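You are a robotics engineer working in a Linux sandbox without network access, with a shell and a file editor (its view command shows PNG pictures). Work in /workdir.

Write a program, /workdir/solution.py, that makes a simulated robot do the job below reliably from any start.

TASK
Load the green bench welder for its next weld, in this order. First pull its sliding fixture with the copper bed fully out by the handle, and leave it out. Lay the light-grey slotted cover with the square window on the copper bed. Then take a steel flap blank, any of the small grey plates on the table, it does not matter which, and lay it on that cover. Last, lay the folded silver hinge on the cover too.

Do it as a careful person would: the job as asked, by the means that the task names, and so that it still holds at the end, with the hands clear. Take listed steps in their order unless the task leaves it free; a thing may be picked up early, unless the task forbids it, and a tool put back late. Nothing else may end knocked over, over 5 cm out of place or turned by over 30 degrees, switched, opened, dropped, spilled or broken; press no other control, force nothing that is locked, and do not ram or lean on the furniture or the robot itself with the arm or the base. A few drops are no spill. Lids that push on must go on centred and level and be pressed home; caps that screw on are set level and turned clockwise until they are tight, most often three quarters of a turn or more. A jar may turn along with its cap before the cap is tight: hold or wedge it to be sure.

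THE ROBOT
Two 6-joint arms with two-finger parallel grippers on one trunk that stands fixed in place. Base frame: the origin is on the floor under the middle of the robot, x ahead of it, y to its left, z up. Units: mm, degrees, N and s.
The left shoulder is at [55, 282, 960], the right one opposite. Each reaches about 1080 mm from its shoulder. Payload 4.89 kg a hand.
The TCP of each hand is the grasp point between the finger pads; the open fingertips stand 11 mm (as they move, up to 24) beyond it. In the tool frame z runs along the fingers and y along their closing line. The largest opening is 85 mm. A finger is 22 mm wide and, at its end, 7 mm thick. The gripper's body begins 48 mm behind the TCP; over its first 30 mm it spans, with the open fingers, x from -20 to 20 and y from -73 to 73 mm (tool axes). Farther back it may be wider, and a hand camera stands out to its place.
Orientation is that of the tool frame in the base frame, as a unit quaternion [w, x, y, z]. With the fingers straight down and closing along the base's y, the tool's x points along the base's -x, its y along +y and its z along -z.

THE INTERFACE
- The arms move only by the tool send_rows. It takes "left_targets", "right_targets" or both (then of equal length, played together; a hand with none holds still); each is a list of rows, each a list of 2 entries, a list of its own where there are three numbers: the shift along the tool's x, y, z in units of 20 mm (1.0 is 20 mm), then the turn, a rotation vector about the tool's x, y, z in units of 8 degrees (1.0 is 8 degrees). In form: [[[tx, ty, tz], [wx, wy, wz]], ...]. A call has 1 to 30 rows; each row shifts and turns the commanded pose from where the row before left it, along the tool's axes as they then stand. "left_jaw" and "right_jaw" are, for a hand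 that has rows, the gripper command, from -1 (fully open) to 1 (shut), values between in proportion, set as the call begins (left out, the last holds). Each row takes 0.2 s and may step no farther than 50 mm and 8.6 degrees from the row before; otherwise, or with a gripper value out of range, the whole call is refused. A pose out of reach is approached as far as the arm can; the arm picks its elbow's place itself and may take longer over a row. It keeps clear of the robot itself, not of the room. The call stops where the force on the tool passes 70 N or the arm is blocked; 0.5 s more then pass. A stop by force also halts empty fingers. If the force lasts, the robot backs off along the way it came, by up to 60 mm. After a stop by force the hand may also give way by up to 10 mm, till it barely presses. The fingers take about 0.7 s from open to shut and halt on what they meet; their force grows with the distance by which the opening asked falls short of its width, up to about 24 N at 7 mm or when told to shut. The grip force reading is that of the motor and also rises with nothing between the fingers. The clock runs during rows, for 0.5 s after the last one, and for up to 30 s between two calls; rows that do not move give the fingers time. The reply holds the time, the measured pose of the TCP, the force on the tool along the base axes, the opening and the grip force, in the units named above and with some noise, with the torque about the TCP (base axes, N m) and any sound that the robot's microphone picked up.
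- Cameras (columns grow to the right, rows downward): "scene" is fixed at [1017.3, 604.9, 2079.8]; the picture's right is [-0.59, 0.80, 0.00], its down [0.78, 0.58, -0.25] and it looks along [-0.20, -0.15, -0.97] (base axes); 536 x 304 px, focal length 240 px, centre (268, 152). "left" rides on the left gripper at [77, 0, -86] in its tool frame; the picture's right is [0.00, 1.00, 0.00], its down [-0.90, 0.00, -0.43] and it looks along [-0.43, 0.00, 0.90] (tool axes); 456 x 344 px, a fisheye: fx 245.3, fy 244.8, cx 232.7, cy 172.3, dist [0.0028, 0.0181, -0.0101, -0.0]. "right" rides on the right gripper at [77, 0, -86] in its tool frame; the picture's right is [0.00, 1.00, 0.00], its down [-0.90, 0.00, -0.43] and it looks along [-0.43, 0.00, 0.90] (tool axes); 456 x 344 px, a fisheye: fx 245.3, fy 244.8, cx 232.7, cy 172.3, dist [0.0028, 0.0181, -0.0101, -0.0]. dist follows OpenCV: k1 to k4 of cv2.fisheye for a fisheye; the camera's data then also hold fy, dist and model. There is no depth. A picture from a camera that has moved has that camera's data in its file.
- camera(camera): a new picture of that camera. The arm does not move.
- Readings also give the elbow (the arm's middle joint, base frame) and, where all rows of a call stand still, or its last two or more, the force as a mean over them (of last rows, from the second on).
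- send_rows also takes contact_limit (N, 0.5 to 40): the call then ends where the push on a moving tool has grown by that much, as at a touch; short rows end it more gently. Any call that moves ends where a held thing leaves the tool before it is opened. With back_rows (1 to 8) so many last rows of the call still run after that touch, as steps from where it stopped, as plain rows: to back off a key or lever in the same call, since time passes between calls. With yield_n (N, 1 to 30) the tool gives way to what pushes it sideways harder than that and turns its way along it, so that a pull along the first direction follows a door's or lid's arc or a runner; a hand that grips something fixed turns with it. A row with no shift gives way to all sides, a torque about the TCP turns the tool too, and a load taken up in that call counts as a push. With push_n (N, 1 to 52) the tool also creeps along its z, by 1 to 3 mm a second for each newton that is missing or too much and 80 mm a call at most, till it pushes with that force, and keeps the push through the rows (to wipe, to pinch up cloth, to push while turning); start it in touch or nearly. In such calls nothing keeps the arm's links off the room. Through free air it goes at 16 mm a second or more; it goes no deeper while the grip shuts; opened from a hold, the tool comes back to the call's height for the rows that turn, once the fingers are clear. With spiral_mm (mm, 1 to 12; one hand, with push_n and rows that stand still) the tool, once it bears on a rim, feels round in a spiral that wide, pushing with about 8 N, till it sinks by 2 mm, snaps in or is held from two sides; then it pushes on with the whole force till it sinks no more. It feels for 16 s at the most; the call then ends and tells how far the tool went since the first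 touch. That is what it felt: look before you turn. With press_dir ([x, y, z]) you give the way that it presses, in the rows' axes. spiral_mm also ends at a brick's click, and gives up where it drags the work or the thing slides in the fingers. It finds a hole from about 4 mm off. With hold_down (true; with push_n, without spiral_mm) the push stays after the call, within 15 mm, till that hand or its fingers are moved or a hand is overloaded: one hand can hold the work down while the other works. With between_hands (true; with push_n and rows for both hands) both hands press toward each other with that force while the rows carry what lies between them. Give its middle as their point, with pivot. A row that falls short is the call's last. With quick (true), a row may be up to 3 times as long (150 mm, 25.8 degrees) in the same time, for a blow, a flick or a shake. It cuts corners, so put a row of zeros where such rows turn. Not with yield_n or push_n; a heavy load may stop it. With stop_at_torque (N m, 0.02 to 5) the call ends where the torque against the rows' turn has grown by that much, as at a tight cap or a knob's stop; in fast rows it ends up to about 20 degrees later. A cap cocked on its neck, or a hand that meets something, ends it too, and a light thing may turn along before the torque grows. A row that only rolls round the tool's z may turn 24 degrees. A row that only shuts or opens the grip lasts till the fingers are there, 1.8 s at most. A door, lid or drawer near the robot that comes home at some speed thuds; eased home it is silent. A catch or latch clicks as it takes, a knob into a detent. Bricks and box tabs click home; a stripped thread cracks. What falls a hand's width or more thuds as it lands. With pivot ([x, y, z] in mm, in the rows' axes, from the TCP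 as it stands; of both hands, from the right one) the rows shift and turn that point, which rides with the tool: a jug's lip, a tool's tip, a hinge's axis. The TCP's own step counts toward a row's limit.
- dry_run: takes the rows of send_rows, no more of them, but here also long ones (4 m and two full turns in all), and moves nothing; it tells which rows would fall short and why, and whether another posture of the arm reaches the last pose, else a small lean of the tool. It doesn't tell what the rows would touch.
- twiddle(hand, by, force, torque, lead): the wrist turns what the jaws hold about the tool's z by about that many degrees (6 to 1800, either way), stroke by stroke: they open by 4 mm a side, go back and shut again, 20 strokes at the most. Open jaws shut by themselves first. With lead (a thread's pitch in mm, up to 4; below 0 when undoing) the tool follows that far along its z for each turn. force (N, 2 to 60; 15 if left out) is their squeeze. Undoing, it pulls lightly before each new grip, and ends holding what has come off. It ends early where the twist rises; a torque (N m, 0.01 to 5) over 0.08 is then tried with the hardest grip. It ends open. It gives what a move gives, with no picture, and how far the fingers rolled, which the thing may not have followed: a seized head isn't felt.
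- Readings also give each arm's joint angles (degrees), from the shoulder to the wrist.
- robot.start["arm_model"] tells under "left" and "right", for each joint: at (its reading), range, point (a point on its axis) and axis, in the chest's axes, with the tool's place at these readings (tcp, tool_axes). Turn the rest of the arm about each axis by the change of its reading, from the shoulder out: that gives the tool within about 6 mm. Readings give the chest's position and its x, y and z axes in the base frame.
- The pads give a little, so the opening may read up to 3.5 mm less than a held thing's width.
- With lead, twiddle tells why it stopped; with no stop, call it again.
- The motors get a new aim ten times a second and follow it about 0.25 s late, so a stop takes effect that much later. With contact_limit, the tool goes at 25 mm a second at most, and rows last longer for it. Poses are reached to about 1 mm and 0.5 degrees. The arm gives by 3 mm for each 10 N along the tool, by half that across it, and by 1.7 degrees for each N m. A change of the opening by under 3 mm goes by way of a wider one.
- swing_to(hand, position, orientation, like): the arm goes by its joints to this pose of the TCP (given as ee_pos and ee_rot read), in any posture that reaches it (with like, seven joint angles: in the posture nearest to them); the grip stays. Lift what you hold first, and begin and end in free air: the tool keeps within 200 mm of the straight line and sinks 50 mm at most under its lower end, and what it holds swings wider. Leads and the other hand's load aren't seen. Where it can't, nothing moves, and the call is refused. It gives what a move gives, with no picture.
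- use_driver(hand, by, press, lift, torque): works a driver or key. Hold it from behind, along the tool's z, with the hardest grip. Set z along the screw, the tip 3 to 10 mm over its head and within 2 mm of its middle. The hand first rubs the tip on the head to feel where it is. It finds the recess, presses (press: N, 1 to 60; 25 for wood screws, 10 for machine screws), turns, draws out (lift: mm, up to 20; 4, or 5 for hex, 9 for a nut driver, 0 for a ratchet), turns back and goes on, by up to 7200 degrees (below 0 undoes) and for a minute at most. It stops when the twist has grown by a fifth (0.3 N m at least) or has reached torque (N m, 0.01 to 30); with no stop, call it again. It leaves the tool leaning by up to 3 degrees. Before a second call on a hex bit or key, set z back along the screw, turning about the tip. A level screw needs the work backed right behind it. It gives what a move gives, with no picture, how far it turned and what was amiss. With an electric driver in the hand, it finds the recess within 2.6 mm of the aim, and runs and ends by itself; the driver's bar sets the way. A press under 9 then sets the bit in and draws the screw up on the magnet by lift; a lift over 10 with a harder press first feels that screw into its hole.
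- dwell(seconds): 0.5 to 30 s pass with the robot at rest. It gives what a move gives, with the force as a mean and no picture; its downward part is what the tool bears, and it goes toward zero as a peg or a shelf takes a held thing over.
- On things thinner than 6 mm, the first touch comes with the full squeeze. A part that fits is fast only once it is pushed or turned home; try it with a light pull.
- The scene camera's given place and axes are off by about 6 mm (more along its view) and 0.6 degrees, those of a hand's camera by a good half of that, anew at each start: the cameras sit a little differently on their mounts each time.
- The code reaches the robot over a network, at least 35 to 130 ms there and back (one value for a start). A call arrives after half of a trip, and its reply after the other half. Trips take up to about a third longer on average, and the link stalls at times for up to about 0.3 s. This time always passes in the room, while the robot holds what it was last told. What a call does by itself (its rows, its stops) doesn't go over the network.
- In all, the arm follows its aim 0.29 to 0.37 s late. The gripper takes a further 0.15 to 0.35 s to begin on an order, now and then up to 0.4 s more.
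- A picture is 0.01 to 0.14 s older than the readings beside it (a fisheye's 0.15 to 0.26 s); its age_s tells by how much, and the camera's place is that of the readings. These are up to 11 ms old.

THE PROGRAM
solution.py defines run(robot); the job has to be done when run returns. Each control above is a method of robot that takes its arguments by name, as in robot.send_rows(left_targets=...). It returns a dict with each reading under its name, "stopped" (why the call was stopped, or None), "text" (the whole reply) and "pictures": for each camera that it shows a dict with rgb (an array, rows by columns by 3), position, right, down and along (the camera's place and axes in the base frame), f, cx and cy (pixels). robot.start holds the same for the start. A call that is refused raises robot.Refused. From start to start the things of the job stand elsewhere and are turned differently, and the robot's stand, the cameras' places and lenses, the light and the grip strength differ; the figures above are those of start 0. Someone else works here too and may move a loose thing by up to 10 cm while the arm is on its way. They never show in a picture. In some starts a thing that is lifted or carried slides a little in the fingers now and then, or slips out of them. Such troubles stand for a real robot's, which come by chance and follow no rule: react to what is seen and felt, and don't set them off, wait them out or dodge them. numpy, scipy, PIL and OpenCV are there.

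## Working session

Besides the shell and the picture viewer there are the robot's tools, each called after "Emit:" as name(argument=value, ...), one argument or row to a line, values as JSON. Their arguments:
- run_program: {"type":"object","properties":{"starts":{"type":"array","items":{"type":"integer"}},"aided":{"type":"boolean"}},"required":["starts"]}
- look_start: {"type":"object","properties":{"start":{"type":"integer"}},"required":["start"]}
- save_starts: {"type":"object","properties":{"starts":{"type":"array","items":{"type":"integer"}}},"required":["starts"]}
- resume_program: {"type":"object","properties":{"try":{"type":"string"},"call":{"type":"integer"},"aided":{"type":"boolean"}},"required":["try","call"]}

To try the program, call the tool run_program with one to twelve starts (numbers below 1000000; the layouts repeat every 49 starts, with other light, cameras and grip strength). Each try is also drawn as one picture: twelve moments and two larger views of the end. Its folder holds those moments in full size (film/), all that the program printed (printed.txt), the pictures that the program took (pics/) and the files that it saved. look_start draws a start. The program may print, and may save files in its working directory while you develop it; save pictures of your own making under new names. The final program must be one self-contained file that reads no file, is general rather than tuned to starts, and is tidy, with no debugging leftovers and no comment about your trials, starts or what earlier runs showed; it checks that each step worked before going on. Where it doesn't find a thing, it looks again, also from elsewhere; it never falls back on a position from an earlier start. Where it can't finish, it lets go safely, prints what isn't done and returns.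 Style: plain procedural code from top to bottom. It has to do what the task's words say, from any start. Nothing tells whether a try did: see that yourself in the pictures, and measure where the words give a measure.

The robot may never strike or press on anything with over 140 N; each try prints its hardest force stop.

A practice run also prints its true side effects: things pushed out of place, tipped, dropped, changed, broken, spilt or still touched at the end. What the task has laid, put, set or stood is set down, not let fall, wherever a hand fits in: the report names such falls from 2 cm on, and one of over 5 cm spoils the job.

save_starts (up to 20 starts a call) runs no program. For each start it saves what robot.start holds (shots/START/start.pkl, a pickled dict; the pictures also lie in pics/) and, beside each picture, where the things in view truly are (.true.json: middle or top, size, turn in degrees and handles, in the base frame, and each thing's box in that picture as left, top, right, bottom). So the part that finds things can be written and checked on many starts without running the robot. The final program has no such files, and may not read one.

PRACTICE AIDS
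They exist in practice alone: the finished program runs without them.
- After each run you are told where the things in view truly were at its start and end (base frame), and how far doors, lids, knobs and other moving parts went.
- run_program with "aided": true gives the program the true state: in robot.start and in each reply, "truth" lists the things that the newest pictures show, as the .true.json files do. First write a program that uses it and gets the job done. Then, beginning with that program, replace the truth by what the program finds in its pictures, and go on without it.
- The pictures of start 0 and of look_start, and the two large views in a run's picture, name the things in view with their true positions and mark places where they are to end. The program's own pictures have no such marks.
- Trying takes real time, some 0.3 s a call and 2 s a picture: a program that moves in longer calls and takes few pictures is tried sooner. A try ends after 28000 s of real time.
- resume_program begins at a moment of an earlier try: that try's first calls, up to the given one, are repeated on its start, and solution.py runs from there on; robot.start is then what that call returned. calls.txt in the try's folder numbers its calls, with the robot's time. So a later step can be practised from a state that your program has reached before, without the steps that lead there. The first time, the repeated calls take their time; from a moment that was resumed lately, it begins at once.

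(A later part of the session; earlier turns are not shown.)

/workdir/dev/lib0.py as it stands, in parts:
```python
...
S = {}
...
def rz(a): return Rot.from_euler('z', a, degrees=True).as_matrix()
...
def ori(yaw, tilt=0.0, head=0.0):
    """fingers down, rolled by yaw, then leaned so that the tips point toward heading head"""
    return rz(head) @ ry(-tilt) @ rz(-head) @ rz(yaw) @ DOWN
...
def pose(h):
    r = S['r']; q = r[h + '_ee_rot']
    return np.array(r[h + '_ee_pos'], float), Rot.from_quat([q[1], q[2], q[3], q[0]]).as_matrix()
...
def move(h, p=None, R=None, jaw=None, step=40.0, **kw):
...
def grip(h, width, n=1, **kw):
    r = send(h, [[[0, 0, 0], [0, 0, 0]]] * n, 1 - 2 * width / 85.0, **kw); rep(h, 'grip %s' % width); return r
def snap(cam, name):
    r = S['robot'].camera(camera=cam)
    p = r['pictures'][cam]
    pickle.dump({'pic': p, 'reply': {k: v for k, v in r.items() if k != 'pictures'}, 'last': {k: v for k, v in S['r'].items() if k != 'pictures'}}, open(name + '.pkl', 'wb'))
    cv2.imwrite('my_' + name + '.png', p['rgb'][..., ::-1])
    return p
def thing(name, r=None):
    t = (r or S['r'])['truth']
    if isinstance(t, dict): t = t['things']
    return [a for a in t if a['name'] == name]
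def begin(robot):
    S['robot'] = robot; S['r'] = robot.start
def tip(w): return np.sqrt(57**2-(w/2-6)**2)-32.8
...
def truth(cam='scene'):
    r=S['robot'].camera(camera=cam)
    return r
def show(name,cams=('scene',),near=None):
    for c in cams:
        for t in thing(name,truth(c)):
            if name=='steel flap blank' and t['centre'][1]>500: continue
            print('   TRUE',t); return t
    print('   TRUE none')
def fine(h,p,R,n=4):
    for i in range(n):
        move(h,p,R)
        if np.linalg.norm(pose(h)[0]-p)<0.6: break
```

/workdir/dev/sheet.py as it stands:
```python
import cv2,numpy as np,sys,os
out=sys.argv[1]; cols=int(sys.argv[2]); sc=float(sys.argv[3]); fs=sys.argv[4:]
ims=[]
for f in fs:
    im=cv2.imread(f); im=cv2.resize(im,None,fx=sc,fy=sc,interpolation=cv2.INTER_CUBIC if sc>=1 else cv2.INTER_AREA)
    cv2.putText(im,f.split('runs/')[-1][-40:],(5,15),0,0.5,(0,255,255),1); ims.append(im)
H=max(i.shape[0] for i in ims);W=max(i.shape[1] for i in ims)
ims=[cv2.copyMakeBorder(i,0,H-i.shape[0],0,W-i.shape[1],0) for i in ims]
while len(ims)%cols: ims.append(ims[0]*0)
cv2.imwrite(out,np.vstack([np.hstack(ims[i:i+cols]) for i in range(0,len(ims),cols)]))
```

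Emit:
run_program(
  starts=[19],
  aided=true,
)

```text
start 19: the program ran to its end; ended at 69 s after 60 calls; force stops 0; side effects: bench cover is still touched; picture: runs/006_start19/film.png
truly, at the start (base frame, mm): welding shuttle middle [1107.0, -40.0, 778.0], slid to 0.0 (shut 0.0, open 105.0); slotted vent cover middle [792.0, 190.0, 754.0], turned 73.0 degrees; welding nest top [1110.0, -40.0, 786.0], turned -90.0 degrees; steel flap blank middle [770.0, -220.0, 751.0], turned 0.0 degrees; butt hinge middle [733.0, -60.0, 753.0], turned -69.0 degrees; steel flap blank middle [1052.0, 884.0, 755.0], turned -73.0 degrees; steel flap blank middle [1116.0, 919.0, 756.0], turned -64.0 degrees; steel flap blank middle [1215.0, 865.0, 758.0], turned -33.0 degrees; steel flap blank middle [1173.0, 757.0, 760.0], turned -71.0 degrees; steel flap blank middle [1191.0, 776.0, 761.0], turned -66.0 degrees; steel flap blank middle [1192.0, 691.0, 757.0], turned -112.0 degrees; steel flap blank middle [1196.0, 697.0, 757.0], turned -106.0 degrees; steel flap blank middle [1204.0, 714.0, 759.0], turned -107.0 degrees; steel flap blank middle [1212.0, 729.0, 759.0], turned -90.0 degrees; steel flap blank middle [1223.0, 743.0, 758.0], turned -90.0 degrees; steel flap blank middle [1230.0, 758.0, 758.0], turned -109.0 degrees
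truly, at the end (base frame, mm): welding shuttle middle [1002.0, -40.0, 778.0], slid to 105.0 (shut 0.0, open 105.0); slotted vent cover middle [770.0, 2.0, 781.0], turned -179.0 degrees; welding nest top [1005.0, -40.0, 786.0], turned -90.0 degrees; steel flap blank middle [770.0, -220.0, 751.0], turned 0.0 degrees; butt hinge middle [733.0, -60.0, 753.0], turned -69.0 degrees; steel flap blank middle [1215.0, 865.0, 758.0], turned -33.0 degrees; steel flap blank middle [1191.0, 776.0, 761.0], turned -66.0 degrees; steel flap blank middle [1196.0, 697.0, 757.0], turned -106.0 degrees; steel flap blank middle [1204.0, 714.0, 759.0], turned -107.0 degrees; steel flap blank middle [1212.0, 729.0, 759.0], turned -90.0 degrees; steel flap blank middle [1223.0, 743.0, 758.0], turned -90.0 degrees; steel flap blank middle [1230.0, 758.0, 758.0], turned -109.0 degrees; steel flap blank middle [1230.0, 772.0, 759.0], turned -109.0 degrees; steel flap blank middle [1246.0, 791.0, 759.0], turned -112.0 degrees; steel flap blank middle [1115.0, 717.0, 765.0], turned -43.0 degrees; steel flap blank middle [1052.0, 888.0, 761.0], turned -44.0 degrees
truly, parts that move: welding shuttle slides from 0 (shut) to 105 (open) mm: 0 at the start, 0 to 105 on the way, 105 at the end
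], 'yaw': 180.0, 'tilt': 3, 'foot_top_z': [750.0, 763.0]}
move [650. 350. 900.] err 0.9 t 53.8 p [649.8 349.5 900.7] z [ 0.  0. -1.] y [0. 1. 0.] F [-0.1, 0.0, -0.5] T [0.0, 0.01, 0.04] w 34.9 g 0.0 q [-6.2, 20.8, 0.0, 102.5, 123.4, 90.0, -6.2] stop None
   TRUE {'name': 'slotted vent cover', 'centre': [771.0, 1.0, 757.0], 'size': [105.0, 220.0, 8.0], 'yaw': 180.0, 'tilt': 3, 'foot_top_z': [750.0, 763.0]}
move [724.22  10.86 849.07] err 2.0 t 56.8 p [722.6   9.8 848.7] z [ 0.16  0.42 -0.89] y [-0.98 -0.   -0.17] F [-0.1, 0.8, 0.4] T [0.01, 0.01, -0.01] w 35.6 g 0.1 q [16.7, 42.3, 0.0, 85.3, 144.5, 69.0, -72.4] stop None
move [724.22  10.86 797.07] err 2.7 t 57.9 p [726.7  11.8 797.4] z [ 0.16  0.42 -0.89] y [-0.98  0.   -0.17] F [0.1, 1.0, 0.0] T [0.01, -0.02, 0.0] w 35.6 g 0.0 q [16.8, 47.2, 0.0, 85.2, 149.5, 68.9, -72.2] stop None
move [724.22  10.86 797.07] err 0.4 t 58.8 p [723.8  10.8 797. ] z [ 0.16  0.42 -0.89] y [-0.98  0.   -0.18] F [-0.1, -0.8, -0.7] T [0.01, 0.04, 0.02] w 35.6 g 0.0 q [16.8, 46.9, 0.0, 85.9, 149.9, 68.9, -72.2] stop None
move [724.22  10.86 771.07] err 8.0 t 62.0 p [723.9  10.9 779.1] z [ 0.16  0.42 -0.89] y [-0.98  0.   -0.17] F [0.9, -0.1, 1.8] T [0.0, -0.02, 0.0] w 35.6 g 0.0 q [16.7, 48.6, 0.0, 85.9, 151.6, 68.9, -72.2] stop stopped in row 12 (right hand): the force on the tool changed by as much as was asked; the commanded pose now lies on the row's line, as far along as the tool got
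grip 0 t 63.4 p [723.8  10.8 779.1] z [ 0.16  0.42 -0.89] y [-0.98  0.   -0.17] F [-0.2, -0.6, -0.3] T [-0.02, 0.0, -0.03] w 19.7 g 22.8 q [16.7, 48.6, 0.0, 86.0, 151.6, 68.9, -72.2] stop None
   TRUE {'name': 'slotted vent cover', 'centre': [771.0, 1.0, 757.0], 'size': [105.0, 220.0, 8.0], 'yaw': -180.0, 'tilt': 3, 'foot_top_z': [750.0, 763.0]}
move [723.8  10.8 799.1] err 1.4 t 65.0 p [724.   11.9 798.2] z [ 0.15  0.42 -0.89] y [-0.99  0.   -0.17] F [1.6, -0.8, -2.1] T [0.04, 0.07, 0.01] w 19.0 g 23.1 q [16.8, 46.9, 0.0, 85.7, 149.5, 68.8, -72.1] stop None
   TRUE {'name': 'slotted vent cover', 'centre': [771.0, 2.0, 781.0], 'size': [105.0, 220.0, 8.0], 'yaw': -179.0, 'tilt': 6, 'foot_top_z': [771.0, 791.0]}
 t 68.7 p [723.5  10.9 798.8] z [ 0.15  0.42 -0.89] y [-0.99  0.   -0.17] F [0.1, 0.1, -1.4] T [0.03, 0.06, -0.01] w 19.0 g 23.5 q [16.7, 46.8, 0.0, 85.8, 149.5, 68.8, -72.2] stop None
   TRUE {'name': 'slotted vent cover', 'centre': [770.0, 2.0, 781.0], 'size': [105.0, 220.0, 8.0], 'yaw': -179.0, 'tilt': 6, 'foot_top_z': [772.0, 791.0]}
```

```bash
cd /workdir; R=runs/006_start19; sed -e 's/the force on the tool changed.*//' -e "s/'size': [^]]*],//" -e 's/ q \[[^]]*\]//' -e 's/ y \[[^]]*\]//' $R/printed.txt | head -42; python3 dev/sheet.py dev/a.png 4 1 $R/my_h?.png $R/my_out.png $R/my_c[0134].png $R/my_d?.png
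```

```text
move [958.13 -40.   866.8 ] err 0.3 t 3.1 p [958.  -39.8 866.7] z [ 0.57 -0.   -0.82] F [0.0, 0.4, 0.3] T [0.01, 0.01, 0.01] w 28.7 g 0.0 stop None
move [975.34 -40.   812.22] err 0.8 t 4.3 p [975.1 -40.7 812.6] z [ 0.58  0.   -0.82] F [-0.3, -0.1, 0.2] T [-0.02, -0.03, 0.02] w 28.7 g 0.1 stop None
move [992.54 -40.   787.65] err 0.3 t 6.5 p [992.6 -40.  787.4] z [ 0.58  0.   -0.82] F [-0.8, -0.6, 0.4] T [-0.03, 0.01, 0.0] w 28.7 g 0.1 stop None
grip 0 t 7.9 p [993.  -40.2 787.8] z [ 0.57 -0.01 -0.82] F [1.0, -0.3, 2.5] T [-0.08, 0.08, 0.12] w 10.0 g 22.9 stop None
move [974.  -40.2 787.8] err 0.2 t 9.5 p [973.9 -40.1 788. ] z [ 0.57 -0.01 -0.82] F [2.0, -2.1, 0.6] T [0.01, -0.06, 0.25] w 10.0 g 23.1 stop None
move [954.9 -40.1 788. ] err 0.2 t 11.0 p [954.7 -40.2 787.9] z [ 0.57 -0.01 -0.82] F [1.9, -2.2, 1.8] T [-0.1, -0.07, 0.09] w 10.0 g 23.5 stop None
move [935.7 -40.2 787.9] err 0.6 t 12.5 p [936.3 -40.1 788. ] z [ 0.58 -0.01 -0.82] F [3.1, -2.0, 1.5] T [-0.07, -0.08, 0.19] w 10.0 g 23.4 stop None
move [917.3 -40.1 788. ] err 0.6 t 14.1 p [916.7 -40.2 787.9] z [ 0.57 -0.01 -0.82] F [2.8, -0.7, 0.2] T [-0.11, -0.06, 0.15] w 10.0 g 22.9 stop None
move [897.7 -40.2 787.9] err 1.0 t 15.6 p [898.7 -40.2 788. ] z [ 0.57 -0.01 -0.82] F [2.1, -0.4, 0.7] T [-0.07, -0.07, 0.11] w 10.0 g 22.6 stop None
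move [891.7 -40.2 788. ] err 0.4 t 17.1 p [892.  -40.2 787.8] z [ 0.57 -0.   -0.82] F [1.6, -1.0, 0.4] T [-0.02, -0.02, 0.26] w 10.0 g 22.8 stop None
move [885.  -40.2 787.8] err 3.3 t 19.0 p [888.3 -40.1 787.9] z [ 0.58 -0.01 -0.82] F [1.0, -1.4, 1.1] T [-0.02, -0.04, 0.01] w 9.6 g 22.8 stop stopped in row 4 (right hand): 
   TRUE {'name': 'welding shuttle', 'centre': [1002.0, -40.0, 778.0], 'handles': [[895.0, -40.0, 777.0]], 'moves': 'slides', 'axis': [-1.0, 0.0, 0.0], 'now': 105.0, 'shut_open': [0.0, 105.0]}
grip 28 t 20.4 p [887.9 -39.3 787.7] z [ 0.57 -0.   -0.82] F [0.1, 0.5, 0.4] T [0.0, 0.01, 0.02] w 28.5 g 0.0 stop None
move [859.22 -39.3  828.66] err 2.0 t 21.5 p [857.5 -39.4 827.6] z [ 0.57 -0.   -0.82] F [0.3, 0.0, -0.4] T [0.02, -0.01, 0.01] w 28.5 g 0.1 stop None
   TRUE {'name': 'welding shuttle', 'centre': [1002.0, -40.0, 778.0], 'handles': [[895.0, -40.0, 777.0]], 'moves': 'slides', 'axis': [-1.0, 0.0, 0.0], 'now': 105.0, 'shut_open': [0.0, 105.0]}
move [920. -40. 900.] err 3.5 t 23.1 p [923.2 -41.4 900.6] z [ 0.42  0.07 -0.91] F [0.6, 0.2, 0.0] T [-0.02, 0.04, 0.04] w 28.5 g 0.0 stop None
move [ 650. -400.  900.] err 4.3 t 26.3 p [ 647.8 -401.   896.5] z [ 0.    0.01 -1.  ] F [0.6, -0.3, 0.9] T [0.04, -0.02, 0.0] w 28.5 g 0.1 stop None
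grasp [819.87 226.44 754.  ] [[-0.96  0.29  0.  ]
 [ 0.29  0.96  0.  ]
 [ 0.    0.   -1.  ]]
move [819.87 226.44 830.  ] err 2.1 t 28.5 p [820.6 227.7 831.5] z [-0. -0. -1.] F [0.3, 0.4, -0.4] T [0.02, 0.01, -0.01] w 34.7 g 0.1 stop None
move [819.87 226.44 790.  ] err 1.8 t 29.7 p [819.7 225.5 788.5] z [ 0.  0. -1.] F [0.4, -0.7, 0.5] T [-0.01, -0.01, -0.03] w 34.7 g 0.0 stop None
move [819.87 226.44 790.  ] err 0.4 t 30.6 p [819.9 226.3 789.6] z [-0.01 -0.   -1.  ] F [-0.3, 0.6, -0.4] T [-0.03, -0.05, -0.03] w 34.7 g 0.1 stop None
move [819.87 226.44 765.  ] err 8.2 t 33.4 p [819.1 225.7 773.1] z [ 0. -0. -1.] F [-0.1, -0.8, 0.0] T [0.03, 0.02, 0.02] w 34.7 g 0.0 stop stopped in row 11 (left hand): 
move [819.1 225.7 774.6] err 0.5 t 34.4 p [819.  225.9 775. ] z [ 0. -0. -1.] F [-0.5, -0.1, 0.1] T [0.0, -0.01, -0.02] w 34.7 g 0.1 stop None
grip 0 t 35.7 p [819.  225.8 775.2] z [ 0.  0. -1.] F [-0.6, 1.0, 0.9] T [0.04, 0.0, 0.0] w 18.4 g 22.0 stop None
   TRUE {'name': 'slotted vent cover', 'centre': [792.0, 189.0, 754.0],  'yaw': 73.0, 'tilt': 0, 'foot_top_z': [750.0, 758.0]}
move [819.  225.8 795.2] err 1.3 t 37.4 p [819.1 226.3 794. ] z [ 0.01  0.   -1.  ] F [0.0, 0.5, -1.5] T [0.04, -0.05, -0.01] w 18.4 g 22.4 stop None
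   TRUE {'name': 'slotted vent cover', 'centre': [792.0, 190.0, 773.0],  'yaw': 73.0, 'tilt': 0, 'foot_top_z': [769.0, 777.0]}
 t 41.1 p [819.1 226.3 794. ] z [ 0.01  0.   -1.  ] F [0.0, -0.4, -1.3] T [0.04, -0.04, 0.0] w 18.4 g 22.4 stop None
   TRUE {'name': 'slotted vent cover', 'centre': [792.0, 190.0, 773.0],  'yaw': 73.0, 'tilt': 0, 'foot_top_z': [769.0, 777.0]}
move [727.  16. 794.] err 2.0 t 44.7 p [726.4  16.5 795.8] z [-0.01 -0.   -1.  ] F [0.6, -0.4, -1.1] T [0.03, 0.08, 0.05] w 18.4 g 23.0 stop None
   TRUE {'name': 'slotted vent cover', 'centre': [769.0, 1.0, 774.0],  'yaw': 180.0, 'tilt': 0, 'foot_top_z': [769.0, 779.0]}
move [727.  16. 765.] err 14.4 t 47.5 p [727.8  15.9 779.4] z [-0.01 -0.   -1.  ] F [-0.6, 0.2, -2.1] T [0.03, 0.06, 0.0] w 18.4 g 23.2 stop stopped in row 11 (left hand): 
   TRUE {'name': 'slotted vent cover', 'centre': [771.0, 1.0, 758.0],  'yaw': 180.0, 'tilt': 1, 'foot_top_z': [752.0, 764.0]}
grip 35 t 49.3 p [727.7  16.  779.5] z [-0.01 -0.   -1.  ] F [0.2, -0.3, -1.0] T [0.01, 0.01, 0.04] w 34.9 g 0.2 stop None
move [727.7  16.  839.5] err 0.8 t 50.5 p [727.7  16.  840.3] z [-0.01 -0.   -1.  ] F [0.2, 0.0, -0.7] T [0.01, -0.01, 0.03] w 34.9 g 0.0 stop None
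   TRUE {'name': 'slotted vent cover', 'centre': [771.0, 1.0, 757.0],  'yaw': 180.0, 'tilt': 3, 'foot_top_z': [750.0, 763.0]}
move [650. 350. 900.] err 0.9 t 53.8 p [649.8 349.5 900.7] z [ 0.  0. -1.] F [-0.1, 0.0, -0.5] T [0.0, 0.01, 0.04] w 34.9 g 0.0 stop None
   TRUE {'name': 'slotted vent cover', 'centre': [771.0, 1.0, 757.0],  'yaw': 180.0, 'tilt': 3, 'foot_top_z': [750.0, 763.0]}
move [724.22  10.86 849.07] err 2.0 t 56.8 p [722.6   9.8 848.7] z [ 0.16  0.42 -0.89] F [-0.1, 0.8, 0.4] T [0.01, 0.01, -0.01] w 35.6 g 0.1 stop None
move [724.22  10.86 797.07] err 2.7 t 57.9 p [726.7  11.8 797.4] z [ 0.16  0.42 -0.89] F [0.1, 1.0, 0.0] T [0.01, -0.02, 0.0] w 35.6 g 0.0 stop None
```

View /workdir/dev/a.png

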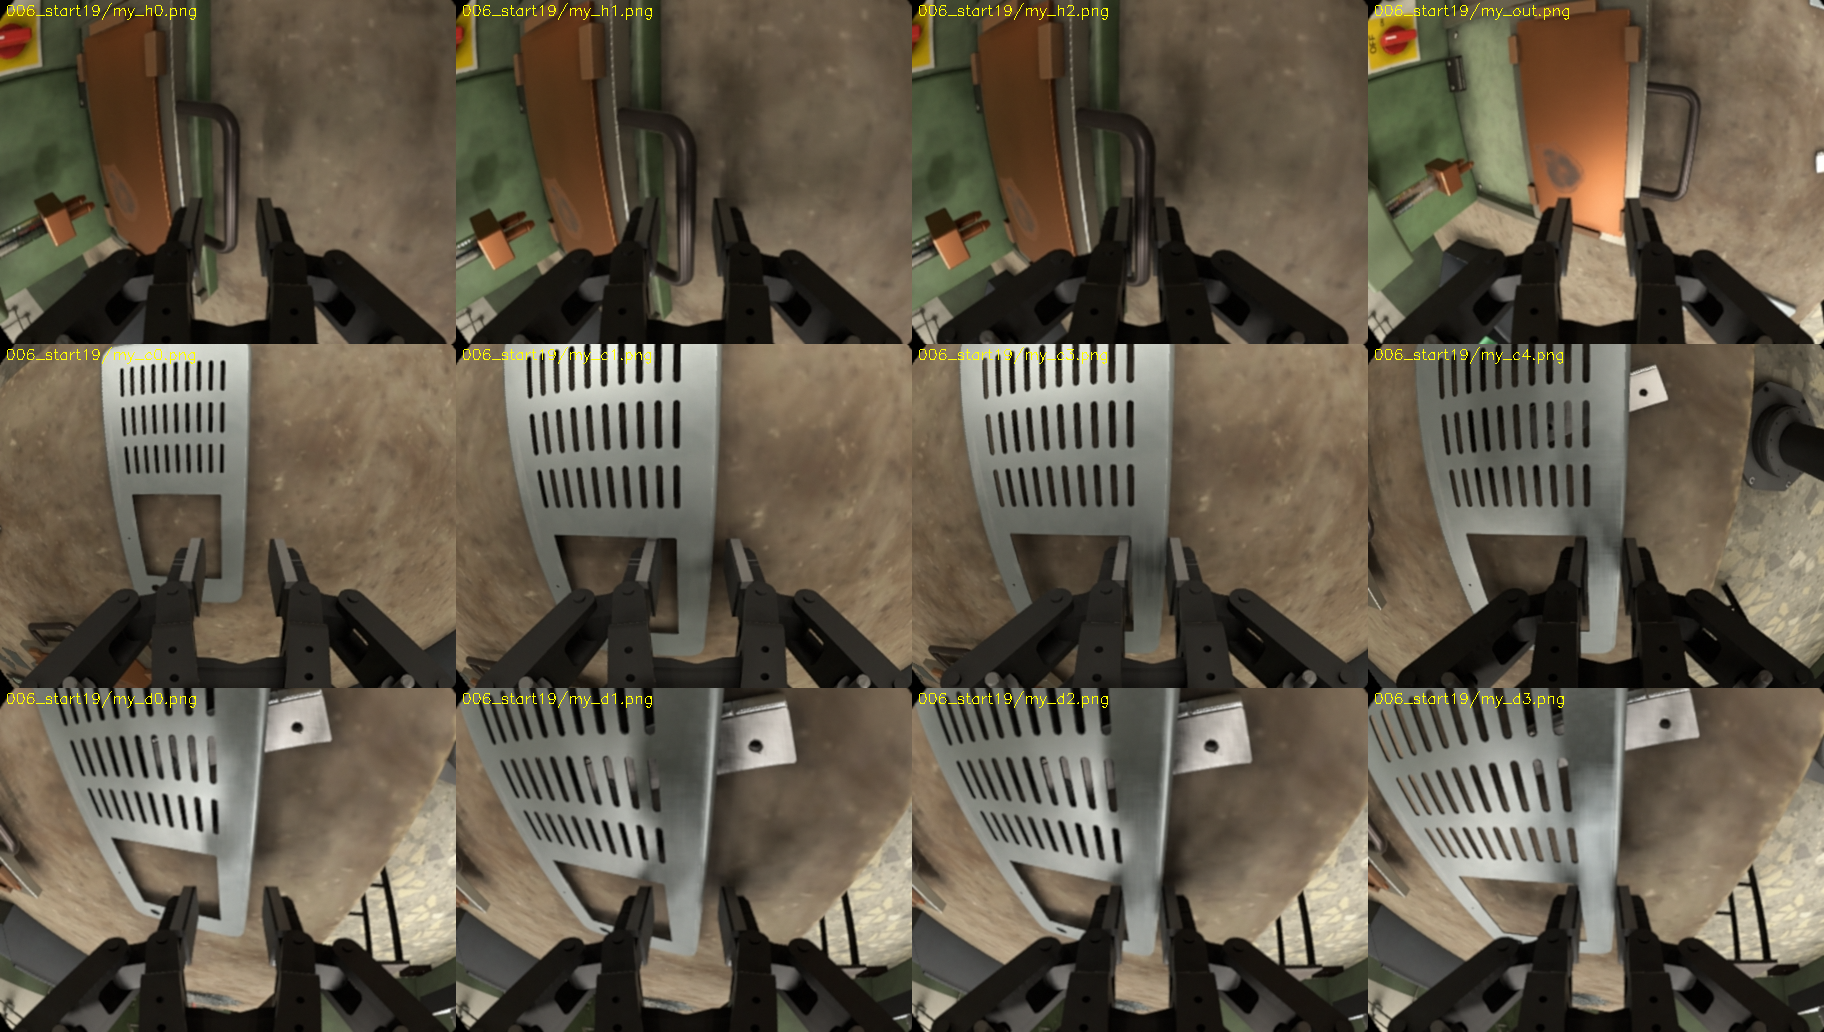

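```bash
cd /workdir; cat > dev/e4.py <<'E'
def short(h,tag):
    r=S['r']; print(tag,pose(h)[0],'F',r[h+'_force'],'w',r[h+'_grip_width'],'g',r[h+'_grasp_force'],(r['stopped'] or '')[:60])
rep=lambda h,tag='': None
def run(robot):
    begin(robot)
    h='right'
    for name,w0,w,lean,pre in [('steel flap blank',80,74,0,0),('steel flap blank',80,74,25,0),('steel flap blank',80,74,25,1.5),('steel flap blank',80,74,32,0),('butt hinge',34,22,30,0),('butt hinge',34,22,30,1.0)]:
        print('=====',name,lean,pre)
        t=show(name,('scene',h)); c=np.array(t['centre']); a=t['yaw']
        if name=='butt hinge': a=(a+90+90)%180-90
        R=rz(a)@ori(0,lean,0)
        corner=R@[11*(lean>0),0,tip(w)]
        p=np.array([c[0],c[1],750])-corner
        move(h,p+[0,0,60],R,jaw=1-2*w0/85); fine(h,p+[0,0,8],R)
        move(h,p+[0,0,-10],R,step=2,contact_limit=4); short(h,'touch')
        if pre: move(h,pose(h)[0]+[0,0,pre]); short(h,'up')
        grip(h,0); short(h,'shut'); n=name[:3]+'%d_%d'%(lean,pre*10); snap(h,n+'a')
        show(name,(h,))
        move(h,pose(h)[0]+[0,0,20],step=4); short(h,'lift'); snap(h,n+'b'); show(name,(h,))
        p0=pose(h)[0]
        move(h,p0+[60,0,10],step=20); move(h,p0,step=20);short(h,'carry'); show(name,(h,))
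        move(h,p0+[0,0,-30],step=2,contact_limit=3); short(h,'down'); show(name,(h,))
        grip(h,w0); short(h,'open'); move(h,pose(h)[0]+[0,0,60]); show(name,(h,))
E
cat dev/lib0.py dev/e4.py > solution.py
```

```text
(no output)
```

Emit:
run_program(
  starts=[19],
  aided=true,
)

```text
start 19: the program ran to its end; ended at 113 s after 120 calls; force stops 0; side effects: none; picture: runs/007_start19/film.png
truly, at the start (base frame, mm): welding shuttle middle [1107.0, -40.0, 778.0], slid to 0.0 (shut 0.0, open 105.0); slotted vent cover middle [792.0, 190.0, 754.0], turned 73.0 degrees; welding nest top [1110.0, -40.0, 786.0], turned -90.0 degrees; steel flap blank middle [770.0, -220.0, 751.0], turned 0.0 degrees; butt hinge middle [733.0, -60.0, 753.0], turned -69.0 degrees; steel flap blank middle [1052.0, 884.0, 755.0], turned -73.0 degrees; steel flap blank middle [1116.0, 919.0, 756.0], turned -64.0 degrees; steel flap blank middle [1215.0, 865.0, 758.0], turned -33.0 degrees; steel flap blank middle [1173.0, 757.0, 760.0], turned -71.0 degrees; steel flap blank middle [1191.0, 776.0, 761.0], turned -66.0 degrees; steel flap blank middle [1192.0, 691.0, 757.0], turned -112.0 degrees; steel flap blank middle [1196.0, 697.0, 757.0], turned -106.0 degrees; steel flap blank middle [1204.0, 714.0, 759.0], turned -107.0 degrees; steel flap blank middle [1212.0, 729.0, 759.0], turned -90.0 degrees; steel flap blank middle [1223.0, 743.0, 758.0], turned -90.0 degrees; steel flap blank middle [1230.0, 758.0, 758.0], turned -109.0 degrees
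truly, at the end (base frame, mm): welding shuttle middle [1107.0, -40.0, 778.0], slid to 0.0 (shut 0.0, open 105.0); slotted vent cover middle [792.0, 190.0, 754.0], turned 73.0 degrees; welding nest top [1110.0, -40.0, 786.0], turned -90.0 degrees; steel flap blank middle [774.0, -222.0, 751.0], turned 0.0 degrees; butt hinge middle [726.0, -41.0, 753.0], turned -69.0 degrees; steel flap blank middle [1215.0, 865.0, 758.0], turned -33.0 degrees; steel flap blank middle [1191.0, 776.0, 761.0], turned -66.0 degrees; steel flap blank middle [1196.0, 697.0, 757.0], turned -106.0 degrees; steel flap blank middle [1204.0, 714.0, 759.0], turned -107.0 degrees; steel flap blank middle [1212.0, 729.0, 759.0], turned -90.0 degrees; steel flap blank middle [1223.0, 743.0, 758.0], turned -90.0 degrees; steel flap blank middle [1230.0, 758.0, 758.0], turned -109.0 degrees; steel flap blank middle [1230.0, 772.0, 759.0], turned -109.0 degrees; steel flap blank middle [1246.0, 791.0, 759.0], turned -112.0 degrees; steel flap blank middle [1024.0, 679.0, 755.0], turned -49.0 degrees; steel flap blank middle [1055.0, 694.0, 758.0], turned -44.0 degrees
truly, parts that move: welding shuttle slides from 0 (shut) to 105 (open) mm: 0 at the start, 0 to 0 on the way, 0 at the end
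 -60.5 776.5] F [-0.7, 0.7, 2.4] w 21.3 g 23.1 
   TRUE {'name': 'butt hinge', 'centre': [733.0, -60.0, 753.0], 'size': [22.0, 75.0, 5.0], 'yaw': -69.0, 'tilt': 0, 'foot_top_z': [750.0, 755.0]}
lift [730.7 -60.9 795.1] F [0.0, 0.1, -0.6] w 1.2 g 15.4 
   TRUE {'name': 'butt hinge', 'centre': [729.0, -51.0, 756.0], 'size': [22.0, 75.0, 5.0], 'yaw': -69.0, 'tilt': 2, 'foot_top_z': [753.0, 759.0]}
carry [731.9 -60.1 795.3] F [0.1, -0.4, -1.1] w 1.2 g 15.8 
   TRUE {'name': 'butt hinge', 'centre': [729.0, -51.0, 756.0], 'size': [22.0, 75.0, 5.0], 'yaw': -69.0, 'tilt': 2, 'foot_top_z': [753.0, 759.0]}
down [730.6 -60.2 792.1] F [-0.3, 0.7, 0.7] w 1.2 g 15.6 stopped in row 4 (right hand): the force on the tool changed
   TRUE {'name': 'butt hinge', 'centre': [729.0, -50.0, 753.0], 'size': [22.0, 75.0, 5.0], 'yaw': -69.0, 'tilt': 0, 'foot_top_z': [750.0, 755.0]}
open [730.9 -59.3 792. ] F [-0.3, 0.4, 0.6] w 34.0 g 0.1 
   TRUE {'name': 'butt hinge', 'centre': [729.0, -50.0, 753.0], 'size': [22.0, 75.0, 5.0], 'yaw': -69.0, 'tilt': 0, 'foot_top_z': [750.0, 755.0]}
===== butt hinge 30 1.0
   TRUE {'name': 'butt hinge', 'centre': [729.0, -50.0, 753.0], 'size': [22.0, 75.0, 5.0], 'yaw': -69.0, 'tilt': 0, 'foot_top_z': [750.0, 755.0]}
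touch [727.  -50.5 775.6] F [0.2, 0.2, 0.5] w 34.0 g 0.3 stopped in row 8 (right hand): the force on the tool changed
up [726.4 -50.6 776.3] F [0.4, -0.3, -0.6] w 34.0 g 0.1 
shut [726.7 -50.7 778.2] F [-0.6, -0.4, 3.2] w 5.3 g 20.8 
   TRUE {'name': 'butt hinge', 'centre': [726.0, -42.0, 753.0], 'size': [22.0, 75.0, 5.0], 'yaw': -69.0, 'tilt': 0, 'foot_top_z': [750.0, 755.0]}
lift [726.8 -50.  795.5] F [0.0, 0.5, -0.3] w 5.3 g 21.2 
   TRUE {'name': 'butt hinge', 'centre': [726.0, -41.0, 770.0], 'size': [22.0, 75.0, 5.0], 'yaw': -69.0, 'tilt': 0, 'foot_top_z': [767.0, 773.0]}
carry [725.7 -51.6 795.7] F [-0.2, -0.5, 0.0] w 5.3 g 20.7 
   TRUE {'name': 'butt hinge', 'centre': [725.0, -43.0, 770.0], 'size': [22.0, 75.0, 5.0], 'yaw': -69.0, 'tilt': 0, 'foot_top_z': [768.0, 773.0]}
down [726.2 -49.2 778.3] F [-0.2, 0.0, 0.0] w 5.3 g 21.3 stopped in row 12 (right hand): the force on the tool change
   TRUE {'name': 'butt hinge', 'centre': [726.0, -41.0, 753.0], 'size': [22.0, 75.0, 5.0], 'yaw': -69.0, 'tilt': 0, 'foot_top_z': [750.0, 755.0]}
open [726.2 -49.2 778.3] F [1.1, 0.8, -0.4] w 34.1 g 0.1 
   TRUE {'name': 'butt hinge', 'centre': [726.0, -41.0, 753.0], 'size': [22.0, 75.0, 5.0], 'yaw': -69.0, 'tilt': 0, 'foot_top_z': [750.0, 755.0]}
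```

```bash
cd /workdir; R=runs/007_start19; sed -e 's/stopped in row.*/STOP/' -e "s/'size': [^]]*],//" -e "s/'name': '[^']*',//" $R/printed.txt | head -64; python3 dev/sheet.py dev/a.png 4 1 $R/my_ste*.png $R/my_but*.png
```

```text
===== steel flap blank 0 0
   TRUE { 'centre': [770.0, -220.0, 751.0],  'yaw': 0.0, 'tilt': 0, 'foot_top_z': [750.0, 751.0]}
touch [ 768.9 -219.4  762.7] F [-0.3, -0.5, 1.0] w 80.7 g 0.1 STOP
shut [ 772.  -218.9  774.8] F [-0.6, -0.8, 23.3] w 0.0 g 4.1 
   TRUE { 'centre': [770.0, -219.0, 750.0],  'yaw': 0.0, 'tilt': 0, 'foot_top_z': [750.0, 751.0]}
lift [ 768.5 -219.4  776.9] F [-0.5, 0.1, 0.0] w 0.0 g 18.4 STOP
   TRUE { 'centre': [768.0, -219.0, 751.0],  'yaw': 0.0, 'tilt': 0, 'foot_top_z': [750.0, 751.0]}
carry [ 767.6 -220.3  776.8] F [0.4, 0.6, -0.6] w 0.0 g 18.7 
   TRUE { 'centre': [768.0, -219.0, 751.0],  'yaw': 0.0, 'tilt': 0, 'foot_top_z': [750.0, 751.0]}
down [ 767.8 -220.3  775. ] F [-0.2, 0.0, 1.9] w 0.0 g 13.1 STOP
   TRUE { 'centre': [768.0, -219.0, 751.0],  'yaw': 0.0, 'tilt': 0, 'foot_top_z': [750.0, 751.0]}
open [ 767.7 -220.3  774.8] F [0.2, -1.0, 0.0] w 80.8 g 0.0 
   TRUE { 'centre': [768.0, -219.0, 751.0],  'yaw': 0.0, 'tilt': 0, 'foot_top_z': [750.0, 751.0]}
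===== steel flap blank 25 0
   TRUE { 'centre': [768.0, -219.0, 751.0],  'yaw': 0.0, 'tilt': 0, 'foot_top_z': [750.0, 751.0]}
touch [ 772.9 -218.7  766.3] F [0.0, -0.1, 0.7] w 80.8 g 0.1 STOP
shut [ 772.8 -218.6  769. ] F [-1.7, -0.1, 7.9] w 72.7 g 18.8 
   TRUE { 'centre': [768.0, -219.0, 751.0],  'yaw': 0.0, 'tilt': 0, 'foot_top_z': [750.0, 751.0]}
lift [ 772.6 -219.1  777.7] F [-0.8, 0.2, 1.2] w 17.1 g 1.8 STOP
   TRUE { 'centre': [768.0, -224.0, 751.0],  'yaw': -1.0, 'tilt': 0, 'foot_top_z': [750.0, 751.0]}
carry [ 772.3 -218.1  777.5] F [0.3, 0.2, 0.4] w 0.2 g 12.3 
   TRUE { 'centre': [768.0, -223.0, 751.0],  'yaw': -1.0, 'tilt': 0, 'foot_top_z': [750.0, 751.0]}
down [ 772.1 -218.2  777.5] F [-0.2, 0.3, 0.4] w 0.2 g 13.1 STOP
   TRUE { 'centre': [768.0, -224.0, 751.0],  'yaw': -1.0, 'tilt': 0, 'foot_top_z': [750.0, 751.0]}
open [ 772.3 -219.3  777.1] F [0.5, 0.2, 0.0] w 80.1 g 0.1 
   TRUE { 'centre': [768.0, -223.0, 751.0],  'yaw': -1.0, 'tilt': 0, 'foot_top_z': [750.0, 751.0]}
===== steel flap blank 25 1.5
   TRUE { 'centre': [768.0, -223.0, 751.0],  'yaw': -1.0, 'tilt': 0, 'foot_top_z': [750.0, 751.0]}
touch [ 771.8 -223.4  766.3] F [0.6, 0.5, -0.3] w 80.4 g 1.2 STOP
up [ 772.2 -222.8  767.4] F [-0.7, -0.1, 0.0] w 80.2 g 0.1 
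shut [ 772.3 -221.2  774.3] F [-0.5, 3.5, 12.1] w 48.8 g 11.9 
   TRUE { 'centre': [770.0, -232.0, 751.0],  'yaw': -2.0, 'tilt': 0, 'foot_top_z': [750.0, 751.0]}
lift [ 772.2 -222.9  781. ] F [0.3, 0.1, -0.2] w 0.3 g 18.4 STOP
   TRUE { 'centre': [770.0, -230.0, 751.0],  'yaw': -2.0, 'tilt': 0, 'foot_top_z': [750.0, 751.0]}
carry [ 772.4 -223.4  781.5] F [0.6, 0.6, 0.3] w 0.3 g 19.6 
   TRUE { 'centre': [770.0, -230.0, 751.0],  'yaw': -2.0, 'tilt': 0, 'foot_top_z': [750.0, 751.0]}
down [ 772.1 -223.1  777.5] F [0.4, -0.6, 0.8] w 0.3 g 13.3 STOP
   TRUE { 'centre': [770.0, -230.0, 751.0],  'yaw': -2.0, 'tilt': 0, 'foot_top_z': [750.0, 751.0]}
open [ 771.9 -223.1  777.3] F [-0.1, 0.1, -0.2] w 79.8 g 0.0 
   TRUE { 'centre': [769.0, -240.0, 751.0],  'yaw': -3.0, 'tilt': 0, 'foot_top_z': [750.0, 751.0]}
===== steel flap blank 32 0
   TRUE { 'centre': [769.0, -240.0, 751.0],  'yaw': -3.0, 'tilt': 0, 'foot_top_z': [750.0, 751.0]}
touch [ 770.3 -240.   766.7] F [1.0, 0.1, 1.0] w 79.8 g 0.4 STOP
shut [ 771.1 -240.8  776.5] F [1.0, -3.3, 18.6] w 31.4 g 7.3 
   TRUE { 'centre': [774.0, -226.0, 750.0],  'yaw': -1.0, 'tilt': 0, 'foot_top_z': [750.0, 751.0]}
lift [ 770.2 -239.3  779.7] F [-0.7, -0.4, 0.5] w 0.4 g 0.1 STOP
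   TRUE { 'centre': [774.0, -227.0, 751.0],  'yaw': -1.0, 'tilt': 0, 'foot_top_z': [750.0, 751.0]}
carry [ 769.  -238.7  780.7] F [-0.1, 0.5, -0.1] w 0.4 g 0.1 
   TRUE { 'centre': [774.0, -227.0, 751.0],  'yaw': -1.0, 'tilt': 0, 'foot_top_z': [750.0, 751.0]}
down [ 770.2 -239.1  777.1] F [0.6, 1.2, 1.6] w 0.0 g 2.7 STOP
   TRUE { 'centre': [774.0, -227.0, 751.0],  'yaw': -1.0, 'tilt': 0, 'foot_top_z': [750.0, 751.0]}
open [ 770.2 -239.1  777.1] F [0.1, 0.8, -0.7] w 79.9 g 0.0 
   TRUE { 'centre': [774.0, -222.0, 751.0],  'yaw': 0.0, 'tilt': 0, 'foot_top_z': [750.0, 751.0]}
===== butt hinge 30 0
   TRUE { 'centre': [733.0, -60.0, 753.0],  'yaw': -69.0, 'tilt': 0, 'foot_top_z': [750.0, 755.0]}
touch [731.5 -60.9 775.5] F [0.9, 0.2, 0.6] w 34.4 g 0.1 STOP
shut [731.4 -60.5 776.5] F [-0.7, 0.7, 2.4] w 21.3 g 23.1 
   TRUE { 'centre': [733.0, -60.0, 753.0],  'yaw': -69.0, 'tilt': 0, 'foot_top_z': [750.0, 755.0]}
lift [730.7 -60.9 795.1] F [0.0, 0.1, -0.6] w 1.2 g 15.4 
   TRUE { 'centre': [729.0, -51.0, 756.0],  'yaw': -69.0, 'tilt': 2, 'foot_top_z': [753.0, 759.0]}
carry [731.9 -60.1 795.3] F [0.1, -0.4, -1.1] w 1.2 g 15.8 
   TRUE { 'centre': [729.0, -51.0, 756.0],  'yaw': -69.0, 'tilt': 2, 'foot_top_z': [753.0, 759.0]}
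down [730.6 -60.2 792.1] F [-0.3, 0.7, 0.7] w 1.2 g 15.6 STOP
   TRUE { 'centre': [729.0, -50.0, 753.0],  'yaw': -69.0, 'tilt': 0, 'foot_top_z': [750.0, 755.0]}
```

View /workdir/dev/a.png

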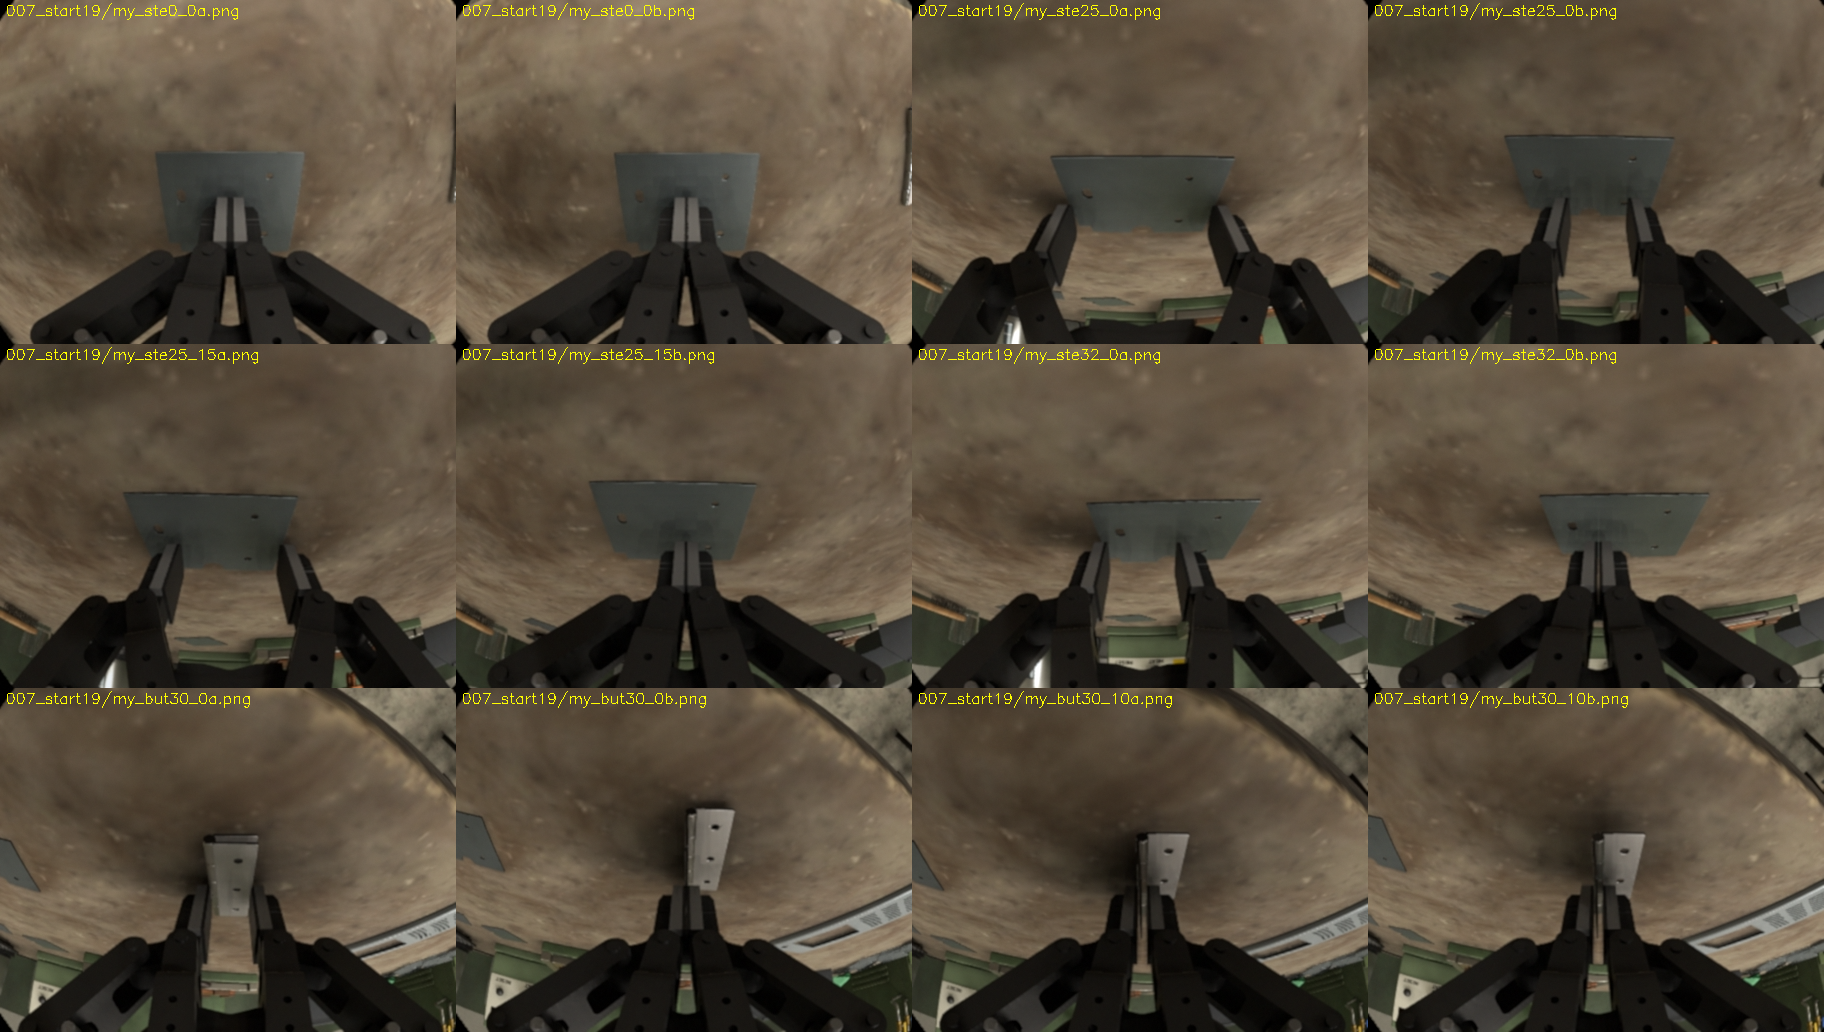

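```bash
cd /workdir; cat > dev/e5.py <<'E'
def short(h,tag):
    r=S['r']; print('  ',tag,pose(h)[0],'F',r[h+'_force'],'w',r[h+'_grip_width'],'g',r[h+'_grasp_force'],'STOP' if r['stopped'] else '')
rep=lambda h,tag='': None
def sh(name,cams):
    for c in cams:
        for t in thing(name,truth(c)):
            if name=='steel flap blank' and t['centre'][1]>500: continue
            print('      true',t['centre'],t['yaw'],t['tilt'],t['foot_top_z']); return t
def run(robot):
    begin(robot)
    h='right'; F='steel flap blank'; G='butt hinge'
    for i,(name,w0,w,lean,ask,pre) in enumerate([(F,79,74,0,72.5,0),(F,79,74,0,71,0),(F,79,74,25,72.5,0),(F,79,74,25,71,0),(F,79,74,25,72.5,-1),(G,82,75,0,72,0),(G,82,75,30,72,0)]):
        print('=====',name,lean,ask,pre)
        t=sh(name,('scene',h)); c=np.array(t['centre']); a=t['yaw']
        if name=='butt hinge': a=(a+90)%180-90
        R=rz(a)@ori(0,lean,0)
        corner=R@[11*(lean>0),0,tip(w)]
        p=np.array([c[0],c[1],750])-corner
        move(h,p+[0,0,60],R,jaw=1-2*w0/85); fine(h,p+[0,0,8],R)
        move(h,p+[0,0,-10],R,step=2,contact_limit=4); short(h,'touch')
        if pre: move(h,pose(h)[0]+[0,0,pre]); short(h,'up')
        grip(h,ask,3); short(h,'shut'); n='t%d'%i; snap(h,n+'a')
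        move(h,pose(h)[0]+[0,0,20],step=2); short(h,'lift'); snap(h,n+'b'); sh(name,(h,))
        p0=pose(h)[0]
        move(h,p0+[60,0,10],step=20); move(h,p0,step=20);short(h,'carry'); sh(name,(h,))
        move(h,p0+[0,0,-30],step=2,contact_limit=3); short(h,'down')
        grip(h,w0); move(h,pose(h)[0]+[0,0,60]); sh(name,(h,))
E
cat dev/lib0.py dev/e5.py > solution.py
```

```text
(no output)
```

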